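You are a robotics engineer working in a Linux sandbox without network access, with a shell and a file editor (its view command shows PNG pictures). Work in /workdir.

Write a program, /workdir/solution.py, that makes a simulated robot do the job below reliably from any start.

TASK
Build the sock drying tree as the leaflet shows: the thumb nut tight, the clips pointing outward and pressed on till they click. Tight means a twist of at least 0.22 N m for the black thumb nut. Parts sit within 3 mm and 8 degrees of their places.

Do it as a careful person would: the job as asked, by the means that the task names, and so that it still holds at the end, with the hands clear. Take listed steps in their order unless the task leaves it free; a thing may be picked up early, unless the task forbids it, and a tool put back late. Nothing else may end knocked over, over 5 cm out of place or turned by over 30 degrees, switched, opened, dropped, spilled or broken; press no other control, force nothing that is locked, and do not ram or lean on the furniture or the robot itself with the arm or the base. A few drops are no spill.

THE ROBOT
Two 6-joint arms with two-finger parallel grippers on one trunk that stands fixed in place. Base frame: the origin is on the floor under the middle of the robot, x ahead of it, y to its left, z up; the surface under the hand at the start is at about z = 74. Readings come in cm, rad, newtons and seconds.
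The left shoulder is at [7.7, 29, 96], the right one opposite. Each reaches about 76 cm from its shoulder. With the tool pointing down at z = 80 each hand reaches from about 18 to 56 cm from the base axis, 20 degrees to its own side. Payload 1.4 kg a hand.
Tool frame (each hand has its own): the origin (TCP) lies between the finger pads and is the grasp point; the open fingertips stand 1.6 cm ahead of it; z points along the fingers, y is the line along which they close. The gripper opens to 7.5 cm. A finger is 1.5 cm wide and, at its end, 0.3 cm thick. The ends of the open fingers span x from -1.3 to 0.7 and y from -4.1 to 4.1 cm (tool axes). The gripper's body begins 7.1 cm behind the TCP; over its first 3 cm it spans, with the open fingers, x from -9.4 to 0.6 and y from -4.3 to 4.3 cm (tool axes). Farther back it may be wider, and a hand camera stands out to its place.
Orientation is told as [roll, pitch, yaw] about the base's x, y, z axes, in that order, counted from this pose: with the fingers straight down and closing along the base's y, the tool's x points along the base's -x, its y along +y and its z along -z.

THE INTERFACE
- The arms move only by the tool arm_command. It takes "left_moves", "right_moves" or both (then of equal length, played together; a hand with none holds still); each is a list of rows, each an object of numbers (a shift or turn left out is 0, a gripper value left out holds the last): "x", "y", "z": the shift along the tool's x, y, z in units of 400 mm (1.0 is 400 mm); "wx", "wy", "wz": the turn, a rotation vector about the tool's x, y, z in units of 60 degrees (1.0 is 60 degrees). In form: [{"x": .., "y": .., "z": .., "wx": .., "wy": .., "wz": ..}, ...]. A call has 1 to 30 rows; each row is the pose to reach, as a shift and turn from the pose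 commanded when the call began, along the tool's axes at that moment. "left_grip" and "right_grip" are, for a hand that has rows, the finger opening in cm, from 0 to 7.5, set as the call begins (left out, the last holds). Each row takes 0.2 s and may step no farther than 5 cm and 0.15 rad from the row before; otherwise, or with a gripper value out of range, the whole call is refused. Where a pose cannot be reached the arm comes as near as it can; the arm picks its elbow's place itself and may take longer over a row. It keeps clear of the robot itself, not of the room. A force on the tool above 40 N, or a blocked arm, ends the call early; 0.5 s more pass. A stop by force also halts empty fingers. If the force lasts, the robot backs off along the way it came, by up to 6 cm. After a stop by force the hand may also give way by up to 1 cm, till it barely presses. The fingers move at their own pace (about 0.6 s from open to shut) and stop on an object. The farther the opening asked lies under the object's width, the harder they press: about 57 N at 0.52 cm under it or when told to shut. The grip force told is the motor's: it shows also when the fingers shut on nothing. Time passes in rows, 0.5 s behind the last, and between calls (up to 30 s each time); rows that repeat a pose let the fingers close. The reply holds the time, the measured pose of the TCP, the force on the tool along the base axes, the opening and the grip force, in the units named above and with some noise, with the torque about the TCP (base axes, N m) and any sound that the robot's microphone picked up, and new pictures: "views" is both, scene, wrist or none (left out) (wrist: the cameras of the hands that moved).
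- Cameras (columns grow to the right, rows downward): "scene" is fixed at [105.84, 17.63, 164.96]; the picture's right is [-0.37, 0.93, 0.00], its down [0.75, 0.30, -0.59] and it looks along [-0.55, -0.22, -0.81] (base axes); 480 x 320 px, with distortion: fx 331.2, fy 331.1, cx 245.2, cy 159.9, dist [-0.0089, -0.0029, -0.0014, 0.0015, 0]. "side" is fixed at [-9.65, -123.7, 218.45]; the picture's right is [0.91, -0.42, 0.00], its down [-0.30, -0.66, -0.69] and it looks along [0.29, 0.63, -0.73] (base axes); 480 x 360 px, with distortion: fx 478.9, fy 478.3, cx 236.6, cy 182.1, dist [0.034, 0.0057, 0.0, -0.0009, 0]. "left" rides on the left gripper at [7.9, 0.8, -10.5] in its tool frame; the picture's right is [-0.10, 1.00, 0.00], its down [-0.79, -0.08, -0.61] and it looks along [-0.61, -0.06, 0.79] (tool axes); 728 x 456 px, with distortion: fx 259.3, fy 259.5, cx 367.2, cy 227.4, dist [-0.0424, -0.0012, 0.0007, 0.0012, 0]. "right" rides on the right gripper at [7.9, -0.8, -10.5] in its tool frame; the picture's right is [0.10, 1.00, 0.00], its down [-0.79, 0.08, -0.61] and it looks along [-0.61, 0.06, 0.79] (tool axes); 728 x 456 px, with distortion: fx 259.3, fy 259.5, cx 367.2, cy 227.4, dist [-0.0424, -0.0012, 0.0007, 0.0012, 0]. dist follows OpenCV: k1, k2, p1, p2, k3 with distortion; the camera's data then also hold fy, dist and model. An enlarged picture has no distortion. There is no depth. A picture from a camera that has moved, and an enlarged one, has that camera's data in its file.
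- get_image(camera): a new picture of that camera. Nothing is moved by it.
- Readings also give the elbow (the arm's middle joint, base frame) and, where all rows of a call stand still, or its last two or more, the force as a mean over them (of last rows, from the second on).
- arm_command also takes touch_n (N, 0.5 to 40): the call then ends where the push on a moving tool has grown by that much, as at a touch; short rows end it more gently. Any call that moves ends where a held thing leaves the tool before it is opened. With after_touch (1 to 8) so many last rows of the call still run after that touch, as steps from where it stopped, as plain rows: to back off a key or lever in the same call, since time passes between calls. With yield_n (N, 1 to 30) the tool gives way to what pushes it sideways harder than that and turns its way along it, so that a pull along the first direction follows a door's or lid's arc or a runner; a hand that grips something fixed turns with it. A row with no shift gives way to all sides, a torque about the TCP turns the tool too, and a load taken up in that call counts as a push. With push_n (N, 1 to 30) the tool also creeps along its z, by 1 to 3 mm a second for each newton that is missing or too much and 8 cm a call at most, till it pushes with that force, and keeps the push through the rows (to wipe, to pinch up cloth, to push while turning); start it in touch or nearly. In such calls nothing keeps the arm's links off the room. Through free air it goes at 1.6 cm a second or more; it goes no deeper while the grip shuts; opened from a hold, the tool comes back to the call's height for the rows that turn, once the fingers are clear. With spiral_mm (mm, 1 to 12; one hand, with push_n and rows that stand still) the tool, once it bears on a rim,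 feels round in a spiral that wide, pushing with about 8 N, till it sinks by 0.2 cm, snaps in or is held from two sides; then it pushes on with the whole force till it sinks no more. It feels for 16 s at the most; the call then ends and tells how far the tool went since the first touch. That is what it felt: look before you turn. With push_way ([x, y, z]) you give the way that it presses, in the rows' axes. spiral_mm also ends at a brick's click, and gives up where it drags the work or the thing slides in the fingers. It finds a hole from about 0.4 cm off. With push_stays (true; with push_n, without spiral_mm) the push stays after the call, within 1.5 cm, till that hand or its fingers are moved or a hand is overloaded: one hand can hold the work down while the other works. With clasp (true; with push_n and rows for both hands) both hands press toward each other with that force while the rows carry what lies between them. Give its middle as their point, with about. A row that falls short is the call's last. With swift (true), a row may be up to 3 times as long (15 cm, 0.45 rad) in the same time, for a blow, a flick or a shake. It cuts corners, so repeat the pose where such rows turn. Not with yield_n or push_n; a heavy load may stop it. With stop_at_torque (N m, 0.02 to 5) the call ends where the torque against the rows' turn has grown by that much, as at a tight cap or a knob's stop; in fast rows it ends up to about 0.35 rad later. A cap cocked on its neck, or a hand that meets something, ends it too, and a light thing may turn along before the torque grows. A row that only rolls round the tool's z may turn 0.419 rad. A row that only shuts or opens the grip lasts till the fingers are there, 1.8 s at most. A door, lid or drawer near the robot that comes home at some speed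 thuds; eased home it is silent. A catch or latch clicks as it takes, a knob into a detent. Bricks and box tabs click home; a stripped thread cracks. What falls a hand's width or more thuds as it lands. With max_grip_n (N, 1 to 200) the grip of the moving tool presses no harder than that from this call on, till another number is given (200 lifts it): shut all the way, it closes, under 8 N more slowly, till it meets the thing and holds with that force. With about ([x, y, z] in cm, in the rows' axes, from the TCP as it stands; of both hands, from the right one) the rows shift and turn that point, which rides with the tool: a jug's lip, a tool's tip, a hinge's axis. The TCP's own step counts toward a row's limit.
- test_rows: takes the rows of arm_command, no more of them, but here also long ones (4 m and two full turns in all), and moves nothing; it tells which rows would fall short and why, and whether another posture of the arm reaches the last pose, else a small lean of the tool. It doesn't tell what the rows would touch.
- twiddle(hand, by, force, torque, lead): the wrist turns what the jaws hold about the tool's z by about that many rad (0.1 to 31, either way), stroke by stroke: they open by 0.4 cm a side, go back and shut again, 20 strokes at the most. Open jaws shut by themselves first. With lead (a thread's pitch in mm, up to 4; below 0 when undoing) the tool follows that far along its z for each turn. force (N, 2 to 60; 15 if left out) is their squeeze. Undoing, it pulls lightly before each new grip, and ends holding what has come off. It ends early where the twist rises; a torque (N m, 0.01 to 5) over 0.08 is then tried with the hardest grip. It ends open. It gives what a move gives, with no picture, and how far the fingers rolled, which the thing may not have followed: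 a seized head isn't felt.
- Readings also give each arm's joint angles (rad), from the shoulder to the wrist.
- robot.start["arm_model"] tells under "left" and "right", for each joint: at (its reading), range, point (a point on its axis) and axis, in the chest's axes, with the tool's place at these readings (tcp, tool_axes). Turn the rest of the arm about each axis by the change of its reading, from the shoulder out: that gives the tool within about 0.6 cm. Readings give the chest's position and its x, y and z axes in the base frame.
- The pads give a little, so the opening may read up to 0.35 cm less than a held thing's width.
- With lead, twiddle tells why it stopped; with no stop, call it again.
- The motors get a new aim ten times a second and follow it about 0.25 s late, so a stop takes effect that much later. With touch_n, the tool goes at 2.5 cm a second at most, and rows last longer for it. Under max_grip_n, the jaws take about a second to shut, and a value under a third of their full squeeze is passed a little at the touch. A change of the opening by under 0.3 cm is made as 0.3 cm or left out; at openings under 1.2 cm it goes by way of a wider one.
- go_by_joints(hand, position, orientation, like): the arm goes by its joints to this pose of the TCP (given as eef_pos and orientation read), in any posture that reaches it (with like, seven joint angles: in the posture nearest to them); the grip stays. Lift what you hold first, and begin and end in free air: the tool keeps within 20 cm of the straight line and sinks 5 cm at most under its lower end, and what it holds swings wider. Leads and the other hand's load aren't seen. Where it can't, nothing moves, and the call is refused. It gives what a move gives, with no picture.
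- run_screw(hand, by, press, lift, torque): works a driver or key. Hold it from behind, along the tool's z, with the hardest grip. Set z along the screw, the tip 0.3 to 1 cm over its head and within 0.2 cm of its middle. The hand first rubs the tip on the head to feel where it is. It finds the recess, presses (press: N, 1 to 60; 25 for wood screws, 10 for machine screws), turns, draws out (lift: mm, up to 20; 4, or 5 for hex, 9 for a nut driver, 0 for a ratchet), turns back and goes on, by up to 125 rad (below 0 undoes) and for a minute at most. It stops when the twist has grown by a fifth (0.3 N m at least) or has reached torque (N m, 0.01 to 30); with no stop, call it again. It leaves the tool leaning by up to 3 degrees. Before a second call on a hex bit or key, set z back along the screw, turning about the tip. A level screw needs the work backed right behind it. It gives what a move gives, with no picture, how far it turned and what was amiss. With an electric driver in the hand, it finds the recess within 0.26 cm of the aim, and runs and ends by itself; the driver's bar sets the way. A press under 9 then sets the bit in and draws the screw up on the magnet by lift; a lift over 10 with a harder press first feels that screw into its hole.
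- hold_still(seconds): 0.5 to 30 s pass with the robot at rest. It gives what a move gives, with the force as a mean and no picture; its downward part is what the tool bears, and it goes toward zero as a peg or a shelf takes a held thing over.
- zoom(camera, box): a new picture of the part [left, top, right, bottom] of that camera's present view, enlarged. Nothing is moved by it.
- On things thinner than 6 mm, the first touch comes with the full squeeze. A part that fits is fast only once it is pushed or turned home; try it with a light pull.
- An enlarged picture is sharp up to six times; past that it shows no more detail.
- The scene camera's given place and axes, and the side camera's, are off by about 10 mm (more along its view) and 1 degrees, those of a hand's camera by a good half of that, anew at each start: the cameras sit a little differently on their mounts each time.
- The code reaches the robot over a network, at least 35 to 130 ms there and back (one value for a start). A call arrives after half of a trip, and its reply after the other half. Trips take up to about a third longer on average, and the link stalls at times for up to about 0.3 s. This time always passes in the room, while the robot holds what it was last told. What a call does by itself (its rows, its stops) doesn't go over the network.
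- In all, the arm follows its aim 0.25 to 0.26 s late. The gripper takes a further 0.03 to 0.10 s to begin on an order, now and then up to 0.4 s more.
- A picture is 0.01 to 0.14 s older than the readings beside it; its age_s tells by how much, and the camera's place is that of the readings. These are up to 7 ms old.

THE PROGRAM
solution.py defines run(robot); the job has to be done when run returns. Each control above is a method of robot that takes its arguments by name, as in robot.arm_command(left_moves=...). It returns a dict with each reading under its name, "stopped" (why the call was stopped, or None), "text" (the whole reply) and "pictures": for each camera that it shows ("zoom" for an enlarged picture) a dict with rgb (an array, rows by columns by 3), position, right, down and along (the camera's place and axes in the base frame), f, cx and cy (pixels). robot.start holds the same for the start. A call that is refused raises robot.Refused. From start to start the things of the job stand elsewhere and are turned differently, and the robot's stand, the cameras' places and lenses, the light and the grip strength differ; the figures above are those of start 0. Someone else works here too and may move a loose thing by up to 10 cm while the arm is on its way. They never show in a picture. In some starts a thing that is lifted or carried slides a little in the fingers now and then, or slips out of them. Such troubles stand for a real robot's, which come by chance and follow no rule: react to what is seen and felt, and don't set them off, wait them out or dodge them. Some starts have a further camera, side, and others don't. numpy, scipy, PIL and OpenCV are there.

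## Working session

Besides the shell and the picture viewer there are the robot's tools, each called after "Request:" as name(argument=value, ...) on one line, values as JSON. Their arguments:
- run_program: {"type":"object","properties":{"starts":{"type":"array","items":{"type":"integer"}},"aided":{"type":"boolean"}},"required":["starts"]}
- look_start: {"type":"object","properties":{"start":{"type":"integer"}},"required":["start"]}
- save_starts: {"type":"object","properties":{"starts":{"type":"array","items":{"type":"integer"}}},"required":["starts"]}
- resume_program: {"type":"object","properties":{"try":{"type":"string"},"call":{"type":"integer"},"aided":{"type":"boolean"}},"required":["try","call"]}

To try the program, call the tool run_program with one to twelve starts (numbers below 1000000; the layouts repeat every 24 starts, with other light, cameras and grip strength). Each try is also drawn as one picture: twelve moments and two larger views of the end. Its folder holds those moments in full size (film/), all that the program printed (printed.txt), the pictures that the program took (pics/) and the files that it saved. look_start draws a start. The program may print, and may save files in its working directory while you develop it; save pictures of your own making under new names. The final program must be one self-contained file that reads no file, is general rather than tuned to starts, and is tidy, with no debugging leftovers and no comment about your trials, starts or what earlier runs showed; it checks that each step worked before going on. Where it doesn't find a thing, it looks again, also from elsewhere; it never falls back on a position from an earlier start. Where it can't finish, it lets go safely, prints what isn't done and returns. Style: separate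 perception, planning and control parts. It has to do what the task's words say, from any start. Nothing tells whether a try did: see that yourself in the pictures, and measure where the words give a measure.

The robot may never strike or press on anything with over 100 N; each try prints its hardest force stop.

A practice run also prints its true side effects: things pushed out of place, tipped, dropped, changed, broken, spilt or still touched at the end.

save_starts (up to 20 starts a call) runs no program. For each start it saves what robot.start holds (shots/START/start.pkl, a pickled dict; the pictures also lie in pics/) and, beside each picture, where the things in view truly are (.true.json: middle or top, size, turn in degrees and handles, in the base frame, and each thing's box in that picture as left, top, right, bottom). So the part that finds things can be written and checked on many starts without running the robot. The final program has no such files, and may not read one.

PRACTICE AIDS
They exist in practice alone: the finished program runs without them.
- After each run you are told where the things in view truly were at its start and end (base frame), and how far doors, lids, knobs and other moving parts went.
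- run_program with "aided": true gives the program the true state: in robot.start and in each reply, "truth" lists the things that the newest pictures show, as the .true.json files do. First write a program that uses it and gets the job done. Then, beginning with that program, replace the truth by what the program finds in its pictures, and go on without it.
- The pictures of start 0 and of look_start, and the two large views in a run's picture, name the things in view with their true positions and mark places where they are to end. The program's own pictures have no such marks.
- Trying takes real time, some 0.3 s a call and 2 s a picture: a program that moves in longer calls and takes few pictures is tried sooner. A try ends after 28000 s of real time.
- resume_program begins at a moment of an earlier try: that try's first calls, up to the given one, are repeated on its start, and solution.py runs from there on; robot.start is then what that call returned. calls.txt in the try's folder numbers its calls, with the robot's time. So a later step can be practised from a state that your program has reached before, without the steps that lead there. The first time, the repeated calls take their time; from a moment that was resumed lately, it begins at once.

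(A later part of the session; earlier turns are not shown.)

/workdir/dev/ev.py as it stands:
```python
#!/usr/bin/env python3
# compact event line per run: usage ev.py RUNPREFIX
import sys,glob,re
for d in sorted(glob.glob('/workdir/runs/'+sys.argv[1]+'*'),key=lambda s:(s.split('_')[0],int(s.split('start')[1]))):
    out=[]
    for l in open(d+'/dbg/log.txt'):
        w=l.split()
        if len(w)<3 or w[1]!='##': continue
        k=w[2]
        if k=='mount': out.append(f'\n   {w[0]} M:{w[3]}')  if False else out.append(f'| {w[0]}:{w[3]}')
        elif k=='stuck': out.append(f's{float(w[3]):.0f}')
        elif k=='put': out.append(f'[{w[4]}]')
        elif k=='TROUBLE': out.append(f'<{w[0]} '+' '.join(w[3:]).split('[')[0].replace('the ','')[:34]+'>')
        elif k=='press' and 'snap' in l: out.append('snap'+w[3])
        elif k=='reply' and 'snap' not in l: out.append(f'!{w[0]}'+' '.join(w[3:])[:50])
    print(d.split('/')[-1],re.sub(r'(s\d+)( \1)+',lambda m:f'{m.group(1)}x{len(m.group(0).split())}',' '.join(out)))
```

Request:
run_program(starts=[13,14,15,16,17,18,19,21,23,8,4,22])

```text
start 13: the program ran to its end; ended at 1904 s after 1036 calls; force stops 0; side effects: none; picture: runs/028_start13/film.png
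truly, at the start (base frame, cm): drying tree stand middle [50.0, -2.0, 83.1], turned -90.0 degrees; drip collar middle [65.9, -45.7, 75.5], turned 76.0 degrees; yellow hub middle [42.5, 49.4, 76.1], turned 105.0 degrees; green arm middle [39.1, 28.1, 74.7], turned 111.0 degrees; green arm middle [39.4, 4.6, 74.7], turned 89.0 degrees; green arm middle [38.8, 19.3, 74.7], turned 19.0 degrees; green arm middle [56.6, 33.0, 74.7], turned 164.0 degrees; green arm middle [56.8, 14.2, 74.7], turned 164.0 degrees; green arm middle [72.7, 30.9, 74.7], turned 172.0 degrees; blue clamp collar middle [46.5, 11.3, 75.2], turned 106.0 degrees; orange sock clip middle [48.5, -42.3, 74.6], turned -73.0 degrees; orange sock clip middle [50.3, -27.6, 74.6], turned 171.0 degrees; orange sock clip middle [62.2, -14.7, 74.6], turned 28.0 degrees; orange sock clip middle [33.4, -3.8, 74.6], turned -142.0 degrees; orange sock clip middle [40.7, -18.7, 74.6], turned 9.0 degrees; orange sock clip middle [53.5, -19.3, 74.6], turned 73.0 degrees
truly, at the end (base frame, cm): drying tree stand middle [36.5, -3.7, 83.1], turned -109.0 degrees; drip collar middle [36.5, -3.7, 77.3], turned 129.0 degrees; yellow hub middle [36.4, -3.7, 88.1], turned 69.0 degrees; green arm middle [32.7, 1.2, 87.3], turned 128.0 degrees; green arm middle [42.5, -2.7, 87.3], turned 9.0 degrees; green arm middle [34.2, -9.4, 87.3], turned -111.0 degrees; green arm middle [30.3, -4.5, 87.3], turned -172.0 degrees; green arm middle [38.8, 2.0, 87.3], turned 68.0 degrees; green arm middle [40.3, -8.5, 87.3], turned -51.0 degrees; blue clamp collar middle [36.4, -3.6, 89.2], turned 85.0 degrees; orange sock clip middle [28.8, 6.2, 87.7], turned 128.0 degrees; orange sock clip middle [24.0, -5.5, 87.7], turned -172.0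 degrees; orange sock clip middle [31.9, -15.3, 87.7], turned -111.0 degrees; orange sock clip middle [41.2, 7.9, 87.7], turned 68.0 degrees; orange sock clip middle [44.3, -13.4, 87.7], turned -51.0 degrees; orange sock clip middle [48.8, -1.7, 87.7], turned 9.0 degrees
The sock drying tree is built.

start 14: the program ran to its end; ended at 2045 s after 1106 calls; force stops 0; side effects: none; picture: runs/028_start14/film.png
truly, at the start (base frame, cm): drying tree stand middle [56.6, -2.2, 83.1], turned 114.0 degrees; drip collar middle [70.4, -45.1, 75.5], turned -20.0 degrees; yellow hub middle [35.0, 33.2, 76.1], turned -166.0 degrees; green arm middle [36.5, -4.4, 74.7], turned -45.0 degrees; green arm middle [39.5, 14.5, 74.7], turned -104.0 degrees; green arm middle [50.8, 17.5, 74.7], turned -11.0 degrees; green arm middle [36.4, 6.1, 74.7], turned 9.0 degrees; green arm middle [71.7, 33.6, 74.7], turned 168.0 degrees; green arm middle [67.0, 25.2, 74.7], turned -146.0 degrees; blue clamp collar middle [47.7, 28.0, 75.2], turned -4.0 degrees; orange sock clip middle [48.3, -17.0, 74.6], turned -143.0 degrees; orange sock clip middle [47.8, -43.0, 74.6], turned -144.0 degrees; orange sock clip middle [41.9, -34.3, 74.6], turned -35.0 degrees; orange sock clip middle [66.9, -27.1, 74.6], turned 131.0 degrees; orange sock clip middle [36.5, -13.8, 74.6], turned 135.0 degrees; orange sock clip middle [62.1, -19.0, 74.6], turned 164.0 degrees
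truly, at the end (base frame, cm): drying tree stand middle [36.7, -3.6, 83.1], turned 102.0 degrees; drip collar middle [36.7, -3.6, 77.3], turned 33.0 degrees; yellow hub middle [36.7, -3.6, 88.1], turned 161.0 degrees; green arm middle [42.6, -5.5, 87.3], turned -18.0 degrees; green arm middle [35.6, 2.6, 87.3], turned 100.0 degrees; green arm middle [37.9, -9.6, 87.3], turned -78.0 degrees; green arm middle [41.4, 0.5, 87.3], turned 41.0 degrees; green arm middle [32.0, -7.5, 87.3], turned -140.0 degrees; green arm middle [30.9, -1.5, 87.3], turned 161.0 degrees; blue clamp collar middle [36.7, -3.5, 89.2], turned -54.0 degrees; orange sock clip middle [27.1, -11.6, 87.7], turned -140.0 degrees; orange sock clip middle [48.6, -7.5, 87.7], turned -19.0 degrees; orange sock clip middle [39.2, -15.8, 87.7], turned -79.0 degrees; orange sock clip middle [46.3, 4.6, 87.7], turned 40.0 degrees; orange sock clip middle [24.9, 0.6, 87.7], turned 161.0 degrees; orange sock clip middle [34.6, 8.8, 87.7], turned 100.0 degrees
The sock drying tree is built.

start 15: the program ran to its end; ended at 2174 s after 1143 calls; force stops 0; side effects: none; picture: runs/028_start15/film.png
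truly, at the start (base frame, cm): drying tree stand middle [53.5, -8.3, 83.1], turned -139.0 degrees; drip collar middle [56.0, -37.0, 75.5], turned 24.0 degrees; yellow hub middle [53.7, 43.6, 76.1], turned -2.0 degrees; green arm middle [32.6, 1.6, 74.7], turned 87.0 degrees; green arm middle [40.4, 33.1, 74.7], turned 102.0 degrees; green arm middle [49.5, 13.7, 74.7], turned -106.0 degrees; green arm middle [37.0, 17.5, 74.7], turned 175.0 degrees; green arm middle [63.0, 8.4, 74.7], turned -154.0 degrees; green arm middle [56.2, 26.7, 74.7], turned -37.0 degrees; blue clamp collar middle [67.3, 26.4, 75.2], turned -9.0 degrees; orange sock clip middle [36.7, -10.0, 74.6], turned 13.0 degrees; orange sock clip middle [30.6, -21.6, 74.6], turned -82.0 degrees; orange sock clip middle [38.8, -4.3, 74.6], turned -91.0 degrees; orange sock clip middle [67.1, -21.7, 74.6], turned 91.0 degrees; orange sock clip middle [40.1, -25.3, 74.6], turned -44.0 degrees; orange sock clip middle [67.5, -36.7, 74.6], turned 80.0 degrees
truly, at the end (base frame, cm): drying tree stand middle [37.4, -3.5, 83.1], turned -153.0 degrees; drip collar middle [37.4, -3.5, 77.3], turned 97.0 degrees; yellow hub middle [37.4, -3.5, 88.1], turned -101.0 degrees; green arm middle [43.2, -1.4, 87.3], turned 21.0 degrees; green arm middle [31.6, -5.5, 87.3], turned -162.0 degrees; green arm middle [42.1, -7.6, 87.3], turned -41.0 degrees; green arm middle [32.9, 0.6, 87.3], turned 137.0 degrees; green arm middle [38.7, 2.5, 87.3], turned 78.0 degrees; green arm middle [36.4, -9.6, 87.3], turned -100.0 degrees; blue clamp collar middle [37.4, -3.5, 89.2], turned -53.0 degrees; orange sock clip middle [28.2, 4.9, 87.7], turned 137.0 degrees; orange sock clip middle [35.3, -15.9, 87.7], turned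 -100.0 degrees; orange sock clip middle [25.6, -7.5, 87.7], turned -161.0 degrees; orange sock clip middle [40.0, 8.8, 87.7], turned 78.0 degrees; orange sock clip middle [46.9, -11.8, 87.7], turned -41.0 degrees; orange sock clip middle [49.2, 0.9, 87.7], turned 21.0 degrees
Trying again: the way to the arm is no longer free.
Trying again: the arm is not where it was seen.
Trying again: the arm doesn't go all the way down.
Trying again: the arm doesn't go all the way down.
Trying again: the left arm was stopped: stopped in row 7 (left hand): the held thing left the tool; the commanded pose is now the measured one.
Trying again: the arm slipped out of the left hand.
The sock drying tree is built.

start 16: the program ran to its end; ended at 1830 s after 997 calls; force stops 0; side effects: tree peg1 is still touched; picture: runs/028_start16/film.png
truly, at the start (base frame, cm): drying tree stand middle [52.9, -8.1, 83.1], turned -174.0 degrees; drip collar middle [54.9, -47.2, 75.5], turned -127.0 degrees; yellow hub middle [50.2, 37.0, 76.1], turned 27.0 degrees; green arm middle [36.8, 2.7, 74.7], turned -75.0 degrees; green arm middle [41.6, 16.2, 74.7], turned -92.0 degrees; green arm middle [46.5, 12.5, 74.7], turned 78.0 degrees; green arm middle [53.7, 15.2, 74.7], turned -94.0 degrees; green arm middle [57.9, 15.4, 74.7], turned -85.0 degrees; green arm middle [37.0, 21.2, 74.7], turned 81.0 degrees; blue clamp collar middle [64.8, 13.4, 75.2], turned 43.0 degrees; orange sock clip middle [48.7, -22.1, 74.6], turned 129.0 degrees; orange sock clip middle [68.2, -16.0, 74.6], turned -60.0 degrees; orange sock clip middle [58.9, -25.4, 74.6], turned 179.0 degrees; orange sock clip middle [36.6, -7.3, 74.6], turned 95.0 degrees; orange sock clip middle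 [38.1, -20.5, 74.6], turned 13.0 degrees; orange sock clip middle [33.4, -34.2, 74.6], turned -49.0 degrees
truly, at the end (base frame, cm): drying tree stand middle [36.5, -2.8, 83.1], turned -179.0 degrees; drip collar middle [36.5, -2.8, 77.3], turned -101.0 degrees; yellow hub middle [36.5, -2.7, 88.1], turned -63.0 degrees; green arm middle [39.4, -8.2, 87.3], turned -62.0 degrees; green arm middle [42.6, -3.1, 87.3], turned -3.0 degrees; green arm middle [33.6, 2.7, 87.3], turned 119.0 degrees; green arm middle [39.9, 2.5, 87.3], turned 58.0 degrees; green arm middle [33.2, -8.0, 87.3], turned -122.0 degrees; green arm middle [30.4, -2.5, 87.3], turned 178.0 degrees; blue clamp collar middle [36.5, -2.8, 89.2], turned 8.0 degrees; orange sock clip middle [24.0, -2.3, 87.7], turned 178.0 degrees; orange sock clip middle [68.3, -16.6, 78.0], turned -19.0 degrees; orange sock clip middle [29.8, -13.4, 87.7], turned -122.0 degrees; orange sock clip middle [30.5, 8.2, 87.7], turned 119.0 degrees; orange sock clip middle [42.3, -13.8, 87.7], turned -62.0 degrees; orange sock clip middle [49.0, -3.4, 87.7], turned -3.0 degrees
Trying again: the left arm was stopped: stopped in row 5 (left hand): the held thing left the tool; the commanded pose is now the measured one.
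Trying again: the arm slipped out of the left hand.
Trying again: the left arm was stopped: stopped in row 6 (left hand): the held thing left the tool; the commanded pose is now the measured one.
Trying again: the hub slipped out of the left hand.
Trying again: there is no room to lay the clip down.
Trying again: there is no room to lay the clip down.
Trying again: there is no room to lay the clip down.
Trying again: there is no room to lay the clip down.
Trying again: there is no room to lay the clip down.

start 17: the program ran to its end; ended at 1806 s after 1010 calls; force stops 0; side effects: none; picture: runs/028_start17/film.png
truly, at the start (base frame, cm): drying tree stand middle [40.0, -15.7, 83.1], turned 95.0 degrees; drip collar middle [48.8, -47.2, 75.5], turned -71.0 degrees; yellow hub middle [32.2, 45.2, 76.1], turned -28.0 degrees; green arm middle [27.9, 7.3, 74.7], turned 14.0 degrees; green arm middle [35.2, 16.0, 74.7], turned 98.0 degrees; green arm middle [52.9, -0.7, 74.7], turned 50.0 degrees; green arm middle [36.4, 30.9, 74.7], turned -2.0 degrees; green arm middle [45.9, 4.9, 74.7], turned 91.0 degrees; green arm middle [51.0, 29.7, 74.7], turned -8.0 degrees; blue clamp collar middle [52.3, 14.6, 75.2], turned 55.0 degrees; orange sock clip middle [40.6, -29.6, 74.6], turned 53.0 degrees; orange sock clip middle [25.5, -6.3, 74.6], turned 14.0 degrees; orange sock clip middle [25.6, -27.7, 74.6], turned -23.0 degrees; orange sock clip middle [34.0, -50.3, 74.6], turned 115.0 degrees; orange sock clip middle [31.9, -34.5, 74.6], turned -89.0 degrees; orange sock clip middle [56.3, -27.2, 74.6], turned 134.0 degrees
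truly, at the end (base frame, cm): drying tree stand middle [35.9, -3.7, 83.1], turned 99.0 degrees; drip collar middle [35.9, -3.6, 77.3], turned 53.0 degrees; yellow hub middle [35.9, -3.7, 88.1], turned -27.0 degrees; green arm middle [30.7, -7.1, 87.3], turned -146.0 degrees; green arm middle [30.5, -0.8, 87.3], turned 151.0 degrees; green arm middle [35.6, 2.4, 87.3], turned 93.0 degrees; green arm middle [41.4, -6.4, 87.3], turned -26.0 degrees; green arm middle [41.0, -0.4, 87.3], turned 33.0 degrees; green arm middle [36.3, -9.8, 87.3], turned -85.0 degrees; blue clamp collar middle [35.8, -3.7, 89.2], turned 13.0 degrees; orange sock clip middle [24.9, 2.3, 87.7], turned 151.0 degrees; orange sock clip middle [35.3, 8.8, 87.7], turned 93.0 degrees; orange sock clip middle [46.3, 3.2, 87.7], turned 34.0 degrees; orange sock clip middle [25.5, -10.8, 87.7], turned -145.0 degrees; orange sock clip middle [47.1, -9.3, 87.7], turned -26.0 degrees; orange sock clip middle [36.9, -16.2, 87.7], turned -85.0 degrees
Trying again: the left arm was stopped: stopped in row 6 (left hand): the held thing left the tool; the commanded pose is now the measured one.
Trying again: the hub slipped out of the left hand.
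The sock drying tree is built.

start 18: the program ran to its end; ended at 2094 s after 1121 calls; force stops 0; side effects: none; picture: runs/028_start18/film.png
truly, at the start (base frame, cm): drying tree stand middle [41.0, -11.9, 83.1], turned -90.0 degrees; drip collar middle [43.1, -56.9, 75.5], turned 23.0 degrees; yellow hub middle [33.5, 25.7, 76.1], turned -28.0 degrees; green arm middle [31.6, 3.7, 74.7], turned 32.0 degrees; green arm middle [25.9, -4.2, 74.7], turned 4.0 degrees; green arm middle [58.0, 4.7, 74.7], turned -106.0 degrees; green arm middle [46.6, 5.9, 74.7], turned -103.0 degrees; green arm middle [54.2, 14.7, 74.7], turned 171.0 degrees; green arm middle [50.8, 25.2, 74.7], turned -15.0 degrees; blue clamp collar middle [49.2, 36.0, 75.2], turned -170.0 degrees; orange sock clip middle [35.2, -43.5, 74.6], turned 64.0 degrees; orange sock clip middle [29.8, -25.6, 74.6], turned 33.0 degrees; orange sock clip middle [30.6, -37.7, 74.6], turned -95.0 degrees; orange sock clip middle [57.3, -32.1, 74.6], turned -115.0 degrees; orange sock clip middle [57.5, -14.0, 74.6], turned -171.0 degrees; orange sock clip middle [47.4, -39.4, 74.6], turned -176.0 degrees
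truly, at the end (base frame, cm): drying tree stand middle [33.7, -2.7, 83.1], turned -90.0 degrees; drip collar middle [33.6, -2.7, 77.3], turned 161.0 degrees; yellow hub middle [33.7, -2.7, 88.1], turned -31.0 degrees; green arm middle [39.0, 0.4, 87.3], turned 30.0 degrees; green arm middle [33.7, 3.5, 87.3], turned 89.0 degrees; green arm middle [28.4, 0.5, 87.3], turned 149.0 degrees; green arm middle [33.7, -8.8, 87.3], turned -89.0 degrees; green arm middle [28.2, -5.6, 87.3], turned -152.0 degrees; green arm middle [39.0, -5.7, 87.3], turned -29.0 degrees; blue clamp collar middle [33.7, -2.6, 89.2], turned 129.0 degrees; orange sock clip middle [44.6, -8.9, 87.7], turned -29.0 degrees; orange sock clip middle [23.0, 3.8, 87.7], turned 149.0 degrees; orange sock clip middle [33.8, 9.9, 87.7], turned 90.0 degrees; orange sock clip middle [33.7, -15.2, 87.7], turned -89.0 degrees; orange sock clip middle [44.6, 3.5, 87.7], turned 29.0 degrees; orange sock clip middle [22.6, -8.6, 87.7], turned -152.0 degrees
Trying again: the left arm was stopped: stopped in row 6 (left hand): the held thing left the tool; the commanded pose is now the measured one.
Trying again: the hub slipped out of the left hand.
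Trying again: the arm is not where it was seen.
The sock drying tree is built.

start 19: the program ran to its end; ended at 1943 s after 1081 calls; force stops 0; side effects: none; picture: runs/028_start19/film.png
truly, at the start (base frame, cm): drying tree stand middle [32.4, -27.5, 83.1], turned 167.0 degrees; drip collar middle [58.8, -62.7, 75.5], turned 129.0 degrees; yellow hub middle [39.2, 31.2, 76.1], turned -168.0 degrees; green arm middle [42.0, 3.7, 74.7], turned 164.0 degrees; green arm middle [61.8, -2.9, 74.7], turned -127.0 degrees; green arm middle [33.1, 11.4, 74.7], turned 8.0 degrees; green arm middle [47.2, -12.6, 74.7], turned -12.0 degrees; green arm middle [31.9, -7.4, 74.7], turned 137.0 degrees; green arm middle [55.0, 11.9, 74.7], turned -84.0 degrees; blue clamp collar middle [64.1, 12.9, 75.2], turned 11.0 degrees; orange sock clip middle [51.8, -22.5, 74.6], turned 97.0 degrees; orange sock clip middle [43.7, -42.5, 74.6], turned -172.0 degrees; orange sock clip middle [47.7, -36.1, 74.6], turned 143.0 degrees; orange sock clip middle [60.8, -22.5, 74.6], turned -32.0 degrees; orange sock clip middle [62.7, -15.4, 74.6], turned 54.0 degrees; orange sock clip middle [62.9, -40.9, 74.6], turned 91.0 degrees
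truly, at the end (base frame, cm): drying tree stand middle [35.8, -2.1, 83.1], turned 172.0 degrees; drip collar middle [35.8, -2.1, 77.3], turned -170.0 degrees; yellow hub middle [35.8, -2.1, 88.1], turned 172.0 degrees; green arm middle [33.6, 3.7, 87.3], turned 110.0 degrees; green arm middle [29.7, -1.1, 87.3], turned 171.0 degrees; green arm middle [38.1, -7.8, 87.3], turned -68.0 degrees; green arm middle [39.6, 2.7, 87.3], turned 51.0 degrees; green arm middle [41.9, -2.9, 87.3], turned -8.0 degrees; green arm middle [31.9, -6.9, 87.3], turned -129.0 degrees; blue clamp collar middle [35.8, -2.0, 89.2], turned -33.0 degrees; orange sock clip middle [31.4, 9.7, 87.7], turned 110.0 degrees; orange sock clip middle [23.4, -0.1, 87.7], turned 171.0 degrees; orange sock clip middle [27.9, -11.8, 87.7], turned -129.0 degrees; orange sock clip middle [48.2, -3.8, 87.7], turned -8.0 degrees; orange sock clip middle [43.7, 7.7, 87.7], turned 51.0 degrees; orange sock clip middle [40.6, -13.7, 87.7], turned -68.0 degrees
Trying again: the arm is not where it was seen.
Trying again: the clip is not where it was seen.
The sock drying tree is built.

start 21: the program ran to its end; ended at 2052 s after 1049 calls; force stops 0; side effects: none; picture: runs/028_start21/film.png
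truly, at the start (base frame, cm): drying tree stand middle [37.7, -0.4, 83.1], turned -91.0 degrees; drip collar middle [49.2, -31.3, 75.5], turned -130.0 degrees; yellow hub middle [33.8, 47.4, 76.1], turned 137.0 degrees; green arm middle [29.9, 25.3, 74.7], turned -81.0 degrees; green arm middle [26.1, 14.4, 74.7], turned -9.0 degrees; green arm middle [39.2, 28.1, 74.7], turned -6.0 degrees; green arm middle [58.1, 32.7, 74.7], turned 62.0 degrees; green arm middle [53.2, 48.5, 74.7], turned -103.0 degrees; green arm middle [49.9, 22.4, 74.7], turned 161.0 degrees; blue clamp collar middle [20.9, 31.4, 75.2], turned 172.0 degrees; orange sock clip middle [32.5, -29.5, 74.6], turned 117.0 degrees; orange sock clip middle [39.9, -12.6, 74.6], turned -172.0 degrees; orange sock clip middle [45.4, 13.8, 74.6], turned -1.0 degrees; orange sock clip middle [41.9, -18.9, 74.6], turned 21.0 degrees; orange sock clip middle [24.8, -4.4, 74.6], turned -171.0 degrees; orange sock clip middle [29.2, -15.2, 74.6], turned -156.0 degrees
truly, at the end (base frame, cm): drying tree stand middle [35.4, -3.7, 83.1], turned -91.0 degrees; drip collar middle [35.4, -3.8, 77.3], turned -162.0 degrees; yellow hub middle [35.4, -3.7, 88.1], turned 85.0 degrees; green arm middle [29.9, -6.3, 87.3], turned -155.0 degrees; green arm middle [41.0, -1.1, 87.3], turned 25.0 degrees; green arm middle [40.5, -7.2, 87.3], turned -34.0 degrees; green arm middle [35.0, -9.8, 87.3], turned -94.0 degrees; green arm middle [36.1, 2.5, 87.3], turned 84.0 degrees; green arm middle [30.4, -0.1, 87.3], turned 145.0 degrees; blue clamp collar middle [35.4, -3.7, 89.2], turned -162.0 degrees; orange sock clip middle [36.8, 8.8, 87.7], turned 84.0 degrees; orange sock clip middle [34.6, -16.2, 87.7], turned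 -94.0 degrees; orange sock clip middle [46.8, 1.6, 87.7], turned 25.0 degrees; orange sock clip middle [25.1, 3.5, 87.7], turned 146.0 degrees; orange sock clip middle [24.1, -9.0, 87.7], turned -155.0 degrees; orange sock clip middle [45.8, -10.8, 87.7], turned -35.0 degrees
The sock drying tree is built.

start 23: the program ran to its end; ended at 668 s after 465 calls; force stops 0; side effects: none; picture: runs/028_start23/film.png
truly, at the start (base frame, cm): drying tree stand middle [41.7, -11.8, 83.1], turned -4.0 degrees; drip collar middle [56.9, -47.3, 75.5], turned 114.0 degrees; yellow hub middle [35.1, 35.8, 76.1], turned 66.0 degrees; green arm middle [40.9, 3.7, 74.7], turned 11.0 degrees; green arm middle [61.8, 24.0, 74.7], turned -52.0 degrees; green arm middle [31.1, 6.4, 74.7], turned 107.0 degrees; green arm middle [65.7, 32.5, 74.7], turned -168.0 degrees; green arm middle [55.3, 14.8, 74.7], turned -84.0 degrees; green arm middle [45.6, 12.0, 74.7], turned 51.0 degrees; blue clamp collar middle [48.5, 27.4, 75.2], turned -84.0 degrees; orange sock clip middle [27.4, -42.6, 74.6], turned -133.0 degrees; orange sock clip middle [26.1, -8.4, 74.6], turned 49.0 degrees; orange sock clip middle [29.6, -30.6, 74.6], turned -148.0 degrees; orange sock clip middle [41.7, -26.6, 74.6], turned 71.0 degrees; orange sock clip middle [30.8, -35.8, 74.6], turned 178.0 degrees; orange sock clip middle [62.7, -10.0, 74.6], turned 134.0 degrees
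truly, at the end (base frame, cm): drying tree stand middle [37.3, -2.8, 83.1], turned -1.0 degrees; drip collar middle [37.3, -2.8, 77.3], turned -170.0 degrees; yellow hub middle [38.5, 27.7, 77.1], turned 49.0 degrees; green arm middle [55.1, -20.8, 74.7], turned 21.0 degrees; green arm middle [61.8, 24.0, 74.7], turned -52.0 degrees; green arm middle [36.3, 24.4, 74.7], turned -180.0 degrees; green arm middle [65.7, 32.5, 74.7], turned -168.0 degrees; green arm middle [55.3, 14.8, 74.7], turned -84.0 degrees; green arm middle [45.6, 12.0, 74.7], turned 51.0 degrees; blue clamp collar middle [48.5, 27.4, 75.2], turned -84.0 degrees; orange sock clip middle [27.4, -42.6, 74.6], turned -133.0 degrees; orange sock clip middle [49.2, -32.5, 74.6], turned 1.0 degrees; orange sock clip middle [29.6, -30.6, 74.6], turned -148.0 degrees; orange sock clip middle [41.7, -26.6, 74.6], turned 71.0 degrees; orange sock clip middle [30.8, -35.8, 74.6], turned 178.0 degrees; orange sock clip middle [57.8, -29.8, 74.6], turned -100.0 degrees
Trying again: the right arm was stopped: stopped in row 5 (right hand): the held thing left the tool; the commanded pose is now the measured one.
Trying again: the drip collar slipped out of the right hand.
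Trying again: the left arm was stopped: stopped in row 8 (left hand): the held thing left the tool; the commanded pose is now the measured one.
Trying again: the hub slipped out of the left hand.
Trying again: the hub is not where it was seen.
Trying again: no hub is to be seen.
Trying again: no hub is to be seen.
Trying again: no hub is to be seen.
Trying again: no hub is to be seen.

start 8: the program ran to its end; ended at 2074 s after 1087 calls; force stops 0; side effects: none; picture: runs/028_start8/film.png
truly, at the start (base frame, cm): drying tree stand middle [37.9, -12.4, 83.1], turned -91.0 degrees; drip collar middle [56.8, -49.2, 75.5], turned -41.0 degrees; yellow hub middle [27.5, 32.4, 76.1], turned 103.0 degrees; green arm middle [29.6, 1.6, 74.7], turned -140.0 degrees; green arm middle [41.9, 30.8, 74.7], turned -70.0 degrees; green arm middle [36.4, 13.8, 74.7], turned 70.0 degrees; green arm middle [47.6, 21.0, 74.7], turned -33.0 degrees; green arm middle [43.5, 1.4, 74.7], turned 172.0 degrees; green arm middle [55.3, 0.5, 74.7], turned -94.0 degrees; blue clamp collar middle [59.7, 20.9, 75.2], turned -19.0 degrees; orange sock clip middle [46.3, -34.4, 74.6], turned -169.0 degrees; orange sock clip middle [24.9, -14.0, 74.6], turned -34.0 degrees; orange sock clip middle [54.7, -24.8, 74.6], turned -108.0 degrees; orange sock clip middle [28.8, -40.4, 74.6], turned -9.0 degrees; orange sock clip middle [48.1, -25.5, 74.6], turned 44.0 degrees; orange sock clip middle [32.1, -27.3, 74.6], turned 49.0 degrees
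truly, at the end (base frame, cm): drying tree stand middle [35.8, -3.7, 83.1], turned -90.0 degrees; drip collar middle [35.8, -3.7, 77.3], turned -1.0 degrees; yellow hub middle [35.8, -3.7, 88.1], turned -36.0 degrees; green arm middle [35.3, -9.8, 87.3], turned -94.0 degrees; green arm middle [36.4, 2.5, 87.3], turned 84.0 degrees; green arm middle [30.8, -0.1, 87.3], turned 144.0 degrees; green arm middle [40.9, -7.2, 87.3], turned -34.0 degrees; green arm middle [41.4, -1.1, 87.3], turned 25.0 degrees; green arm middle [30.2, -6.3, 87.3], turned -155.0 degrees; blue clamp collar middle [35.8, -3.6, 89.2], turned -56.0 degrees; orange sock clip middle [24.4, -9.0, 87.7], turned -155.0 degrees; orange sock clip middle [47.2, 1.6, 87.7], turned 24.0 degrees; orange sock clip middle [34.9, -16.2, 87.7], turned -94.0 degrees; orange sock clip middle [37.0, 8.9, 87.7], turned 85.0 degrees; orange sock clip middle [25.7, 3.7, 87.7], turned 144.0 degrees; orange sock clip middle [46.1, -10.8, 87.7], turned -35.0 degrees
Trying again: the arm doesn't go all the way down.
Trying again: the arm doesn't go all the way down.
The sock drying tree is built.

start 4: the program ran to its end; ended at 2113 s after 1135 calls; force stops 0; side effects: none; picture: runs/028_start4/film.png
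truly, at the start (base frame, cm): drying tree stand middle [39.2, -1.3, 83.1], turned -90.0 degrees; drip collar middle [24.5, -45.2, 75.5], turned -142.0 degrees; yellow hub middle [31.5, 41.1, 76.1], turned 14.0 degrees; green arm middle [24.4, 0.2, 74.7], turned 137.0 degrees; green arm middle [30.0, 16.4, 74.7], turned 102.0 degrees; green arm middle [20.6, 28.2, 74.7], turned 97.0 degrees; green arm middle [37.7, 17.8, 74.7], turned 50.0 degrees; green arm middle [68.9, 28.0, 74.7], turned 10.0 degrees; green arm middle [50.2, 21.4, 74.7], turned 145.0 degrees; blue clamp collar middle [49.8, 43.9, 75.2], turned 143.0 degrees; orange sock clip middle [54.8, -12.6, 74.6], turned 77.0 degrees; orange sock clip middle [22.5, -19.1, 74.6], turned -40.0 degrees; orange sock clip middle [46.7, -38.1, 74.6], turned 152.0 degrees; orange sock clip middle [37.2, 9.6, 74.6], turned 168.0 degrees; orange sock clip middle [56.2, -1.5, 74.6], turned 81.0 degrees; orange sock clip middle [48.8, -14.8, 74.6], turned 168.0 degrees
truly, at the end (base frame, cm): drying tree stand middle [36.2, -3.5, 83.1], turned -91.0 degrees; drip collar middle [36.2, -3.4, 77.3], turned 36.0 degrees; yellow hub middle [36.2, -3.4, 88.1], turned -93.0 degrees; green arm middle [41.6, -0.6, 87.3], turned 27.0 degrees; green arm middle [36.5, 2.7, 87.3], turned 86.0 degrees; green arm middle [30.7, -6.3, 87.3], turned -151.0 degrees; green arm middle [41.4, -6.7, 87.3], turned -32.0 degrees; green arm middle [35.9, -9.6, 87.3], turned -92.0 degrees; green arm middle [31.0, -0.2, 87.3], turned 149.0 degrees; blue clamp collar middle [36.1, -3.4, 89.2], turned 85.0 degrees; orange sock clip middle [25.5, 3.1, 87.7], turned 149.0 degrees; orange sock clip middle [35.7, -16.0, 87.7], turned -92.0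 degrees; orange sock clip middle [25.1, -9.4, 87.7], turned -152.0 degrees; orange sock clip middle [47.3, 2.3, 87.7], turned 27.0 degrees; orange sock clip middle [46.8, -10.0, 87.7], turned -32.0 degrees; orange sock clip middle [36.9, 9.0, 87.7], turned 87.0 degrees
Trying again: the left arm was stopped: stopped in row 7 (left hand): the held thing left the tool; the commanded pose is now the measured one.
Trying again: the arm slipped out of the left hand.
Trying again: the left arm was stopped: stopped in row 9 (left hand): the held thing left the tool; the commanded pose is now the measured one.
Trying again: the arm slipped out of the left hand.
The sock drying tree is built.

start 22: the program ran to its end; ended at 847 s after 464 calls; force stops 0; side effects: none; picture: runs/028_start22/film.png
truly, at the start (base frame, cm): drying tree stand middle [41.6, 0.2, 83.1], turned -161.0 degrees; drip collar middle [54.8, -48.3, 75.5], turned 69.0 degrees; yellow hub middle [37.1, 46.7, 76.1], turned 74.0 degrees; green arm middle [52.2, 29.2, 74.7], turned 174.0 degrees; green arm middle [28.7, -1.2, 74.7], turned -91.0 degrees; green arm middle [57.4, 18.4, 74.7], turned 115.0 degrees; green arm middle [59.4, 6.2, 74.7], turned -138.0 degrees; green arm middle [71.7, 32.8, 74.7], turned 87.0 degrees; green arm middle [43.1, 16.9, 74.7], turned 148.0 degrees; blue clamp collar middle [52.6, 44.3, 75.2], turned -70.0 degrees; orange sock clip middle [58.4, -9.9, 74.6], turned 1.0 degrees; orange sock clip middle [40.0, -17.4, 74.6], turned -157.0 degrees; orange sock clip middle [27.5, -39.1, 74.6], turned -127.0 degrees; orange sock clip middle [37.4, -44.0, 74.6], turned 134.0 degrees; orange sock clip middle [47.2, -26.0, 74.6], turned 113.0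 degrees; orange sock clip middle [30.3, -17.7, 74.6], turned -156.0 degrees
truly, at the end (base frame, cm): drying tree stand middle [35.3, -2.2, 83.1], turned -167.0 degrees; drip collar middle [35.3, -2.3, 77.3], turned 106.0 degrees; yellow hub middle [35.3, -2.2, 88.1], turned 14.0 degrees; green arm middle [37.1, 3.7, 87.3], turned 74.0 degrees; green arm middle [39.7, -6.5, 87.3], turned -45.0 degrees; green arm middle [41.3, -0.7, 87.3], turned 15.0 degrees; green arm middle [29.3, -3.6, 87.3], turned -166.0 degrees; green arm middle [71.7, 32.8, 74.7], turned 87.0 degrees; green arm middle [31.0, 2.2, 87.3], turned 134.0 degrees; blue clamp collar middle [52.6, 44.3, 75.2], turned -70.0 degrees; orange sock clip middle [54.4, -24.8, 74.6], turned -37.0 degrees; orange sock clip middle [39.9, -31.5, 74.6], turned -177.0 degrees; orange sock clip middle [27.5, -39.1, 74.6], turned -127.0 degrees; orange sock clip middle [37.4, -44.0, 74.6], turned 134.0 degrees; orange sock clip middle [47.2, -26.0, 74.6], turned 113.0 degrees; orange sock clip middle [46.1, -37.2, 74.6], turned -178.0 degrees
Trying again: no hand can bring the arm to its place.
Trying again: no hand can bring the arm to its place.
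Trying again: no hand can bring the arm to its place.
Trying again: no hand can bring the arm to its place.
Trying again: no hand can bring the arm to its place.
Trying again: no hand can bring the arm to its place.
Trying again: no hand can bring the arm to its place.
Trying again: no hand can bring the arm to its place.
Trying again: no hand can bring the arm to its place.
```

```bash
cd /workdir; python3 dev/ev.py 028 | cut -c1-1100; for s in 15 16 17 18 23 4; do echo == $s; grep -B4 -A3 'held thing left' runs/028_start$s/dbg/log.txt | grep -v checkpoint | cut -c1-170; done
```

```text
028_start4 [clip] [clip] [arm] [clip] | 193:drip | 255:hub | 292:arm | 319:arm | 347:arm | 376:arm !405stopped in row 7 (left hand): the held thing left  <405 left arm was stopped: stopped in r> <406 arm slipped out of left hand > [arm] | 452:arm !453stopped in row 9 (left hand): the held thing left  <453 left arm was stopped: stopped in r> <454 arm slipped out of left hand > | 468:arm [arm] | 521:arm | 549:clamp [thumb] | 603:thumb | 866:clip snap16 | 906:clip s1 snap18 | 952:clip snap14 | 991:clip s1 snap18 | 1043:clip snap28 [clip] | 1104:clip snap18
028_start8 [arm] [arm] [clip] | 165:drip | 218:hub | 254:arm | 286:arm | 319:arm | 349:arm | 379:arm <404 arm doesn't go all way down > [arm] | 423:arm [arm] | 468:arm <494 arm doesn't go all way down > [arm] | 513:arm | 543:clamp [thumb] | 597:thumb | 848:clip snap16 | 882:clip snap14 | 916:clip snap16 | 953:clip snap14 [clip] | 1006:clip snap16 [clip] | 1058:clip snap12
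028_start13 [clip] [clip] [arm] [drip] | 193:drip | 245:hub | 283:arm | 312:arm | 341:arm | 369:arm | 396:arm [arm] | 445:arm | 475:clamp [thumb] | 530:thumb | 789:clip snap14 | 827:clip snap16 | 864:clip snap12 | 897:clip snap16 | 936:clip snap12 [clip] | 998:clip s1 snap14
028_start14 [clip] [arm] [clip] [arm] [drip] | 219:drip s10 | 292:hub | 329:arm | 361:arm | 391:arm | 418:arm [arm] | 466:arm [arm] | 513:arm | 543:clamp | 578:thumb | 827:clip snap16 | 863:clip snap18 | 904:clip snap20 [clip] | 962:clip snap12 [clip] | 1013:clip s1 snap16 [clip] | 1076:clip snap14
028_start15 [arm] [clip] [clip] <154 way to arm is no longer free > [arm] | 198:drip | 255:hub <288 arm is not where it was seen > | 301:arm | 331:arm | 368:arm | 397:arm | 431:arm <458 arm doesn't go all way down > [arm] | 477:arm | 507:arm <532 arm doesn't go all way down > [arm] !535stopped in row 7 (left hand): the held thing left  <535 left arm was stopped: stopped in r> <536 arm slipped out of left hand > | 551:arm [clamp] | 596:clamp | 631:thumb | 879:clip snap10 | 915:clip snap18 | 953:clip snap14 | 992:clip snap16 [clip] | 1045:clip s1 snap14 [clip] | 1113:clip snap14
028_start16 [clip] !119stopped in row 5 (left hand): the held thing left  <119 left arm was stopped: stopped in r> <120 arm slipped out of left hand > [clip] [arm] | 186:drip !241stopped in row 6 (left hand): the held thing left  <241 left arm was stopped: stopped in r> <242 hub slipped out of left hand > | 257:hub | 296:arm s1 | 330:arm | 357:arm | 388:arm | 415:arm | 446:arm [clamp] | 492:clamp | 530:thumb | 777:clip s1 snap14 | 818:clip snap16 | 857:clip s1 snap18 | 901:clip snap14 [clip] | 954:clip snap16 <993 there is no room to lay clip down > <994 there is no room to lay clip down > <995 there is no room to lay clip down > <996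 there is no room to lay clip down > <997 there is no room to lay clip down >
028_start17 [arm] [thumb] [arm] [clip] [arm] | 206:drip s10 !266stopped in row 6 (left hand): the held thing left  <266 left arm was stopped: stopped in r> <267 hub slipped out of left hand > | 283:hub | 325:arm | 351:arm | 379:arm | 411:arm | 440:arm | 469:arm | 498:clamp | 533:thumb | 782:clip snap14 | 818:clip snap14 | 852:clip snap14 | 886:clip snap14 | 923:clip snap14 [clip] | 975:clip s1 snap14
028_start18 [arm] [arm] [arm] | 177:drip s10 !243stopped in row 6 (left hand): the held thing left  <243 left arm was stopped: stopped in r> <244 hub slipped out of left hand > | 260:hub | 300:arm | 327:arm | 356:arm | 388:arm | 416:arm <440 arm is not where it was seen > [arm] | 477:arm | 507:clamp | 542:thumb | 877:clip snap16 | 913:clip snap18 | 952:clip snap18 | 994:clip snap10 | 1031:clip snap14 [clip] | 1089:clip snap12
028_start19 [arm] [arm] [arm] <162 arm is not where it was seen > [arm] [drip] | 225:drip | 280:hub | 316:arm | 344:arm | 381:arm | 407:arm | 438:arm [arm] | 489:arm [clamp] | 541:clamp | 581:thumb | 830:clip snap18 | 869:clip s1 snap16 | 912:clip snap18 | 949:clip snap14 <985 clip is not where it was seen > | 994:clip snap14 [clip] | 1051:clip snap18
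028_start21 [clip] [clip] [clip] [clip] [clip] | 203:drip | 261:hub | 299:arm | 338:arm | 367:arm | 395:arm | 428:arm [arm] | 475:arm [clamp] | 519:clamp | 559:thumb | 807:clip snap16 | 849:clip snap18 | 888:clip snap14 | 921:clip snap16 | 959:clip snap16 [clip] | 1017:clip snap18
028_start22 [arm] [clip] [clip] [clip] [arm] | 215:drip | 267:hub | 306:arm | 333:arm | 362:arm | 391:arm [arm] | 438:arm <456 no hand can bring arm to its place> <457 no hand can bring arm to its place> <458 no hand can bring arm to its place> <459 no hand can bring arm to its place> <460 no hand can bring arm to its place> <461 no hand can bring arm to its place> <462 no hand can bring arm to its place> <463 no hand can bring arm to its place> <464 no hand can bring arm to its place>
028_start23 [arm] [clip] [arm] [clip] | 192:drip !193stopped in row 5 (right hand): the held thing left <193 right arm was stopped: stopped in > <194 drip collar slipped out of right h> | 215:drip s10 | 287:hub !288stopped in row 8 (left hand): the held thing left  <288 left arm was stopped: stopped in r> <289 hub slipped out of left hand > <311 hub is not where it was seen > <346 no hub is to be seen > <384 no hub is to be seen > <423 no hub is to be seen > <465 no hub is to be seen >
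== 15
 532 ## TROUBLE the arm doesn't go all the way down ['build', 'advance', 'mount', 'lower_home']
 533 move l [30.95 -5.09 94.83] miss [-0.1 -1.   3.5 -3.7  6.4  0.6] F [-1.1  0.7 -0.7] T [-0.04 -0.04 -0.03] w 1.09
 533 ## put down arm [36.  24.  74.7] 80.0
 535 ## reply stopped in row 7 (left hand): the held thing left the tool; the commanded pose is now the measured one ['stopped in row 7 (left hand): the held thing left t
 535 ## TROUBLE the left arm was stopped: stopped in row 7 (left hand): the held thing left the tool; the commanded pose is now the measured one ['build', 'recover', 'put
 536 ## TROUBLE the arm slipped out of the left hand ['build', 'recover', 'glide', 'follow', '_send']
== 16
 116 settle [-2.12  1.02 -0.99] [0.37 0.23 0.23]
 117 ease l [36.49  2.54 75.89] miss [ 0.6  3.6 -5.1  4.4 -1.6 -0.1] F [ 0.1 -0.6 -0.3] T [-0.01  0.06 -0.03] w 3.04
 117 settle [-0.08  0.3   0.29] [-0.02 -0.17 -0.02]
 118 ## gripped 1.12 of 1.16
 119 ## reply stopped in row 5 (left hand): the held thing left the tool; the commanded pose is now the measured one ['stopped in row 5 (left hand): the held thing left t
 119 ## TROUBLE the left arm was stopped: stopped in row 5 (left hand): the held thing left the tool; the commanded pose is now the measured one ['build', 'set_up_stand',
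 120 ## TROUBLE the arm slipped out of the left hand ['build', 'recover', 'glide', 'follow', '_send']
--
 238 move l [50.41 36.18 78.99] miss [  0.6 -11.    9.5  -5.1  -0.4   0.4] F [0.7 0.8 1. ] T [ 0.02  0.04 -0.02] w 4.0
 239 ease l [50.48 36.2  77.91] miss [ 0.7  3.2 -3.7  1.8 -0.2 -0.5] F [ 1.2 -0.6 -0.7] T [ 0.01 -0.02  0.  ] w 4.0
 239 settle [-0.26 -0.32  0.66] [ 0.02 -0.08 -0.06]
 240 ## gripped 1.71 of 1.8
 241 ## reply stopped in row 6 (left hand): the held thing left the tool; the commanded pose is now the measured one ['stopped in row 6 (left hand): the held thing left t
 241 ## TROUBLE the left arm was stopped: stopped in row 6 (left hand): the held thing left the tool; the commanded pose is now the measured one ['build', 'advance', 'tak
 242 ## TROUBLE the hub slipped out of the left hand ['build', 'recover', 'glide', 'follow', '_send']
== 17
 263 move l [30.85 45.02 78.83] miss [-1.7 -0.1 -4.3  8.  -0.8 -0.9] F [-1.3  0.1  0.9] T [-0.02  0.03 -0.04] w 4.0
 264 ease l [30.76 45.08 77.9 ] miss [-0.3 -0.8  5.  -5.5  2.4  1.5] F [-0.9  0.4 -0.8] T [-0.01  0.   -0.02] w 4.0
 264 settle [0.96 0.13 0.69] [-0.14 -0.06  0.07]
 265 ## gripped 1.7 of 1.8
 266 ## reply stopped in row 6 (left hand): the held thing left the tool; the commanded pose is now the measured one ['stopped in row 6 (left hand): the held thing left t
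 266 ## TROUBLE the left arm was stopped: stopped in row 6 (left hand): the held thing left the tool; the commanded pose is now the measured one ['build', 'advance', 'tak
 267 ## TROUBLE the hub slipped out of the left hand ['build', 'recover', 'glide', 'follow', '_send']
== 18
 240 settle [ 1.15 -0.11  0.98] [-0.13 -0.27  0.05]
 241 ease l [35.16 25.6  77.94] miss [-0.9  0.4  2.6 -2.6 -0.7  0.6] F [ 0.1 -0.1 -0.2] T [ 0.   -0.02  0.04] w 3.94
 241 settle [0.43 0.31 0.49] [0.03 0.01 0.1 ]
 242 ## gripped 1.71 of 1.8
 243 ## reply stopped in row 6 (left hand): the held thing left the tool; the commanded pose is now the measured one ['stopped in row 6 (left hand): the held thing left t
 243 ## TROUBLE the left arm was stopped: stopped in row 6 (left hand): the held thing left the tool; the commanded pose is now the measured one ['build', 'advance', 'tak
 244 ## TROUBLE the hub slipped out of the left hand ['build', 'recover', 'glide', 'follow', '_send']
== 23
 190 ## gripped 0.4 of 0.27
 191 move r [ 51.27 -43.43  78.94] miss [-1.1 13.9  5.7 -1.8 -0.2  0.2] F [-1.7  0.5 -1.3] T [-0.01  0.01  0.  ] w 0.38
 192 fit 105 held drip collar OK seen 68.4 out 0.94 det 0.95 col 1.00 at [ 55.37 -47.49  76.57] yaw 1.3 tilt 1.4 d [ 1.51  2.37 -0.87] [0.49 0.22 1.82]
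 192 ## mount drip collar right [36.6  -3.13 75.8 ] 88.978 strain 0.548
 193 ## reply stopped in row 5 (right hand): the held thing left the tool; the commanded pose is now the measured one ['stopped in row 5 (right hand): the held thing left
 193 ## TROUBLE the right arm was stopped: stopped in row 5 (right hand): the held thing left the tool; the commanded pose is now the measured one ['build', 'advance', 'm
 194 ## TROUBLE the drip collar slipped out of the right hand ['build', 'recover', 'glide', 'follow', '_send']
--
 285 ## gripped 1.7 of 1.8
 286 move l [34.38 35.37 81.6 ] miss [ 2.6 13.8 -3.8  2.1 -1.7  0.1] F [ 0.   0.3 -2.2] T [ 0.   -0.04  0.  ] w 1.7
 287 fit 151 held hub OK seen 113.7 out 0.99 det 0.98 col 0.92 at [34.55 35.55 77.72] yaw 6.0 tilt 0.9 d [-0.11  0.27  0.13] [0.23 0.17 0.04]
 287 ## mount hub left [36.5  -3.06 86.03] -60.0 strain 0.268
 288 ## reply stopped in row 8 (left hand): the held thing left the tool; the commanded pose is now the measured one ['stopped in row 8 (left hand): the held thing left t
 288 ## TROUBLE the left arm was stopped: stopped in row 8 (left hand): the held thing left the tool; the commanded pose is now the measured one ['build', 'advance', 'mou
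 289 ## TROUBLE the hub slipped out of the left hand ['build', 'recover', 'glide', 'follow', '_send']
== 4
 402 settle [ 2.33 -0.07  3.57] [-0.07 -0.29 -0.03]
 403 ease l [67.27 26.89 76.01] miss [-0.4 -1.9 -0.7  4.7 -3.3  0. ] F [-0.9  0.2 -0.3] T [-0.01 -0.02  0.02] w 2.99
 403 settle [ 0.61  0.76 -0.77] [ 0.14 -0.15  0.13]
 404 ## gripped 1.1 of 1.16
 405 ## reply stopped in row 7 (left hand): the held thing left the tool; the commanded pose is now the measured one ['stopped in row 7 (left hand): the held thing left t
 405 ## TROUBLE the left arm was stopped: stopped in row 7 (left hand): the held thing left the tool; the commanded pose is now the measured one ['build', 'advance', 'tak
 406 ## TROUBLE the arm slipped out of the left hand ['build', 'recover', 'glide', 'follow', '_send']
--
 450 ## gripped 1.08 of 1.16
 451 move l [59.15 27.09 79.31] miss [ -1.1  18.9 -18.7   8.6   1.6  -0.2] F [-4.5  0.8 -0.5] T [ 0.01 -0.01  0.  ] w 1.08
 452 fit 217 held arm OK seen 25.6 out 0.98 det 0.98 col 1.00 at [55.57 27.   77.09] yaw 1.3 tilt 0.9 d [-0.3  -0.36  1.05] [0.44 0.36 0.17]
 452 ## mount arm left [35.21 -5.79 86.8 ] -87.676 strain 0.151
 453 ## reply stopped in row 9 (left hand): the held thing left the tool; the commanded pose is now the measured one ['heard: thud', 'stopped in row 9 (left hand): the he
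 453 ## TROUBLE the left arm was stopped: stopped in row 9 (left hand): the held thing left the tool; the commanded pose is now the measured one ['build', 'advance', 'mou
 454 ## TROUBLE the arm slipped out of the left hand ['build', 'recover', 'glide', 'follow', '_send']
```

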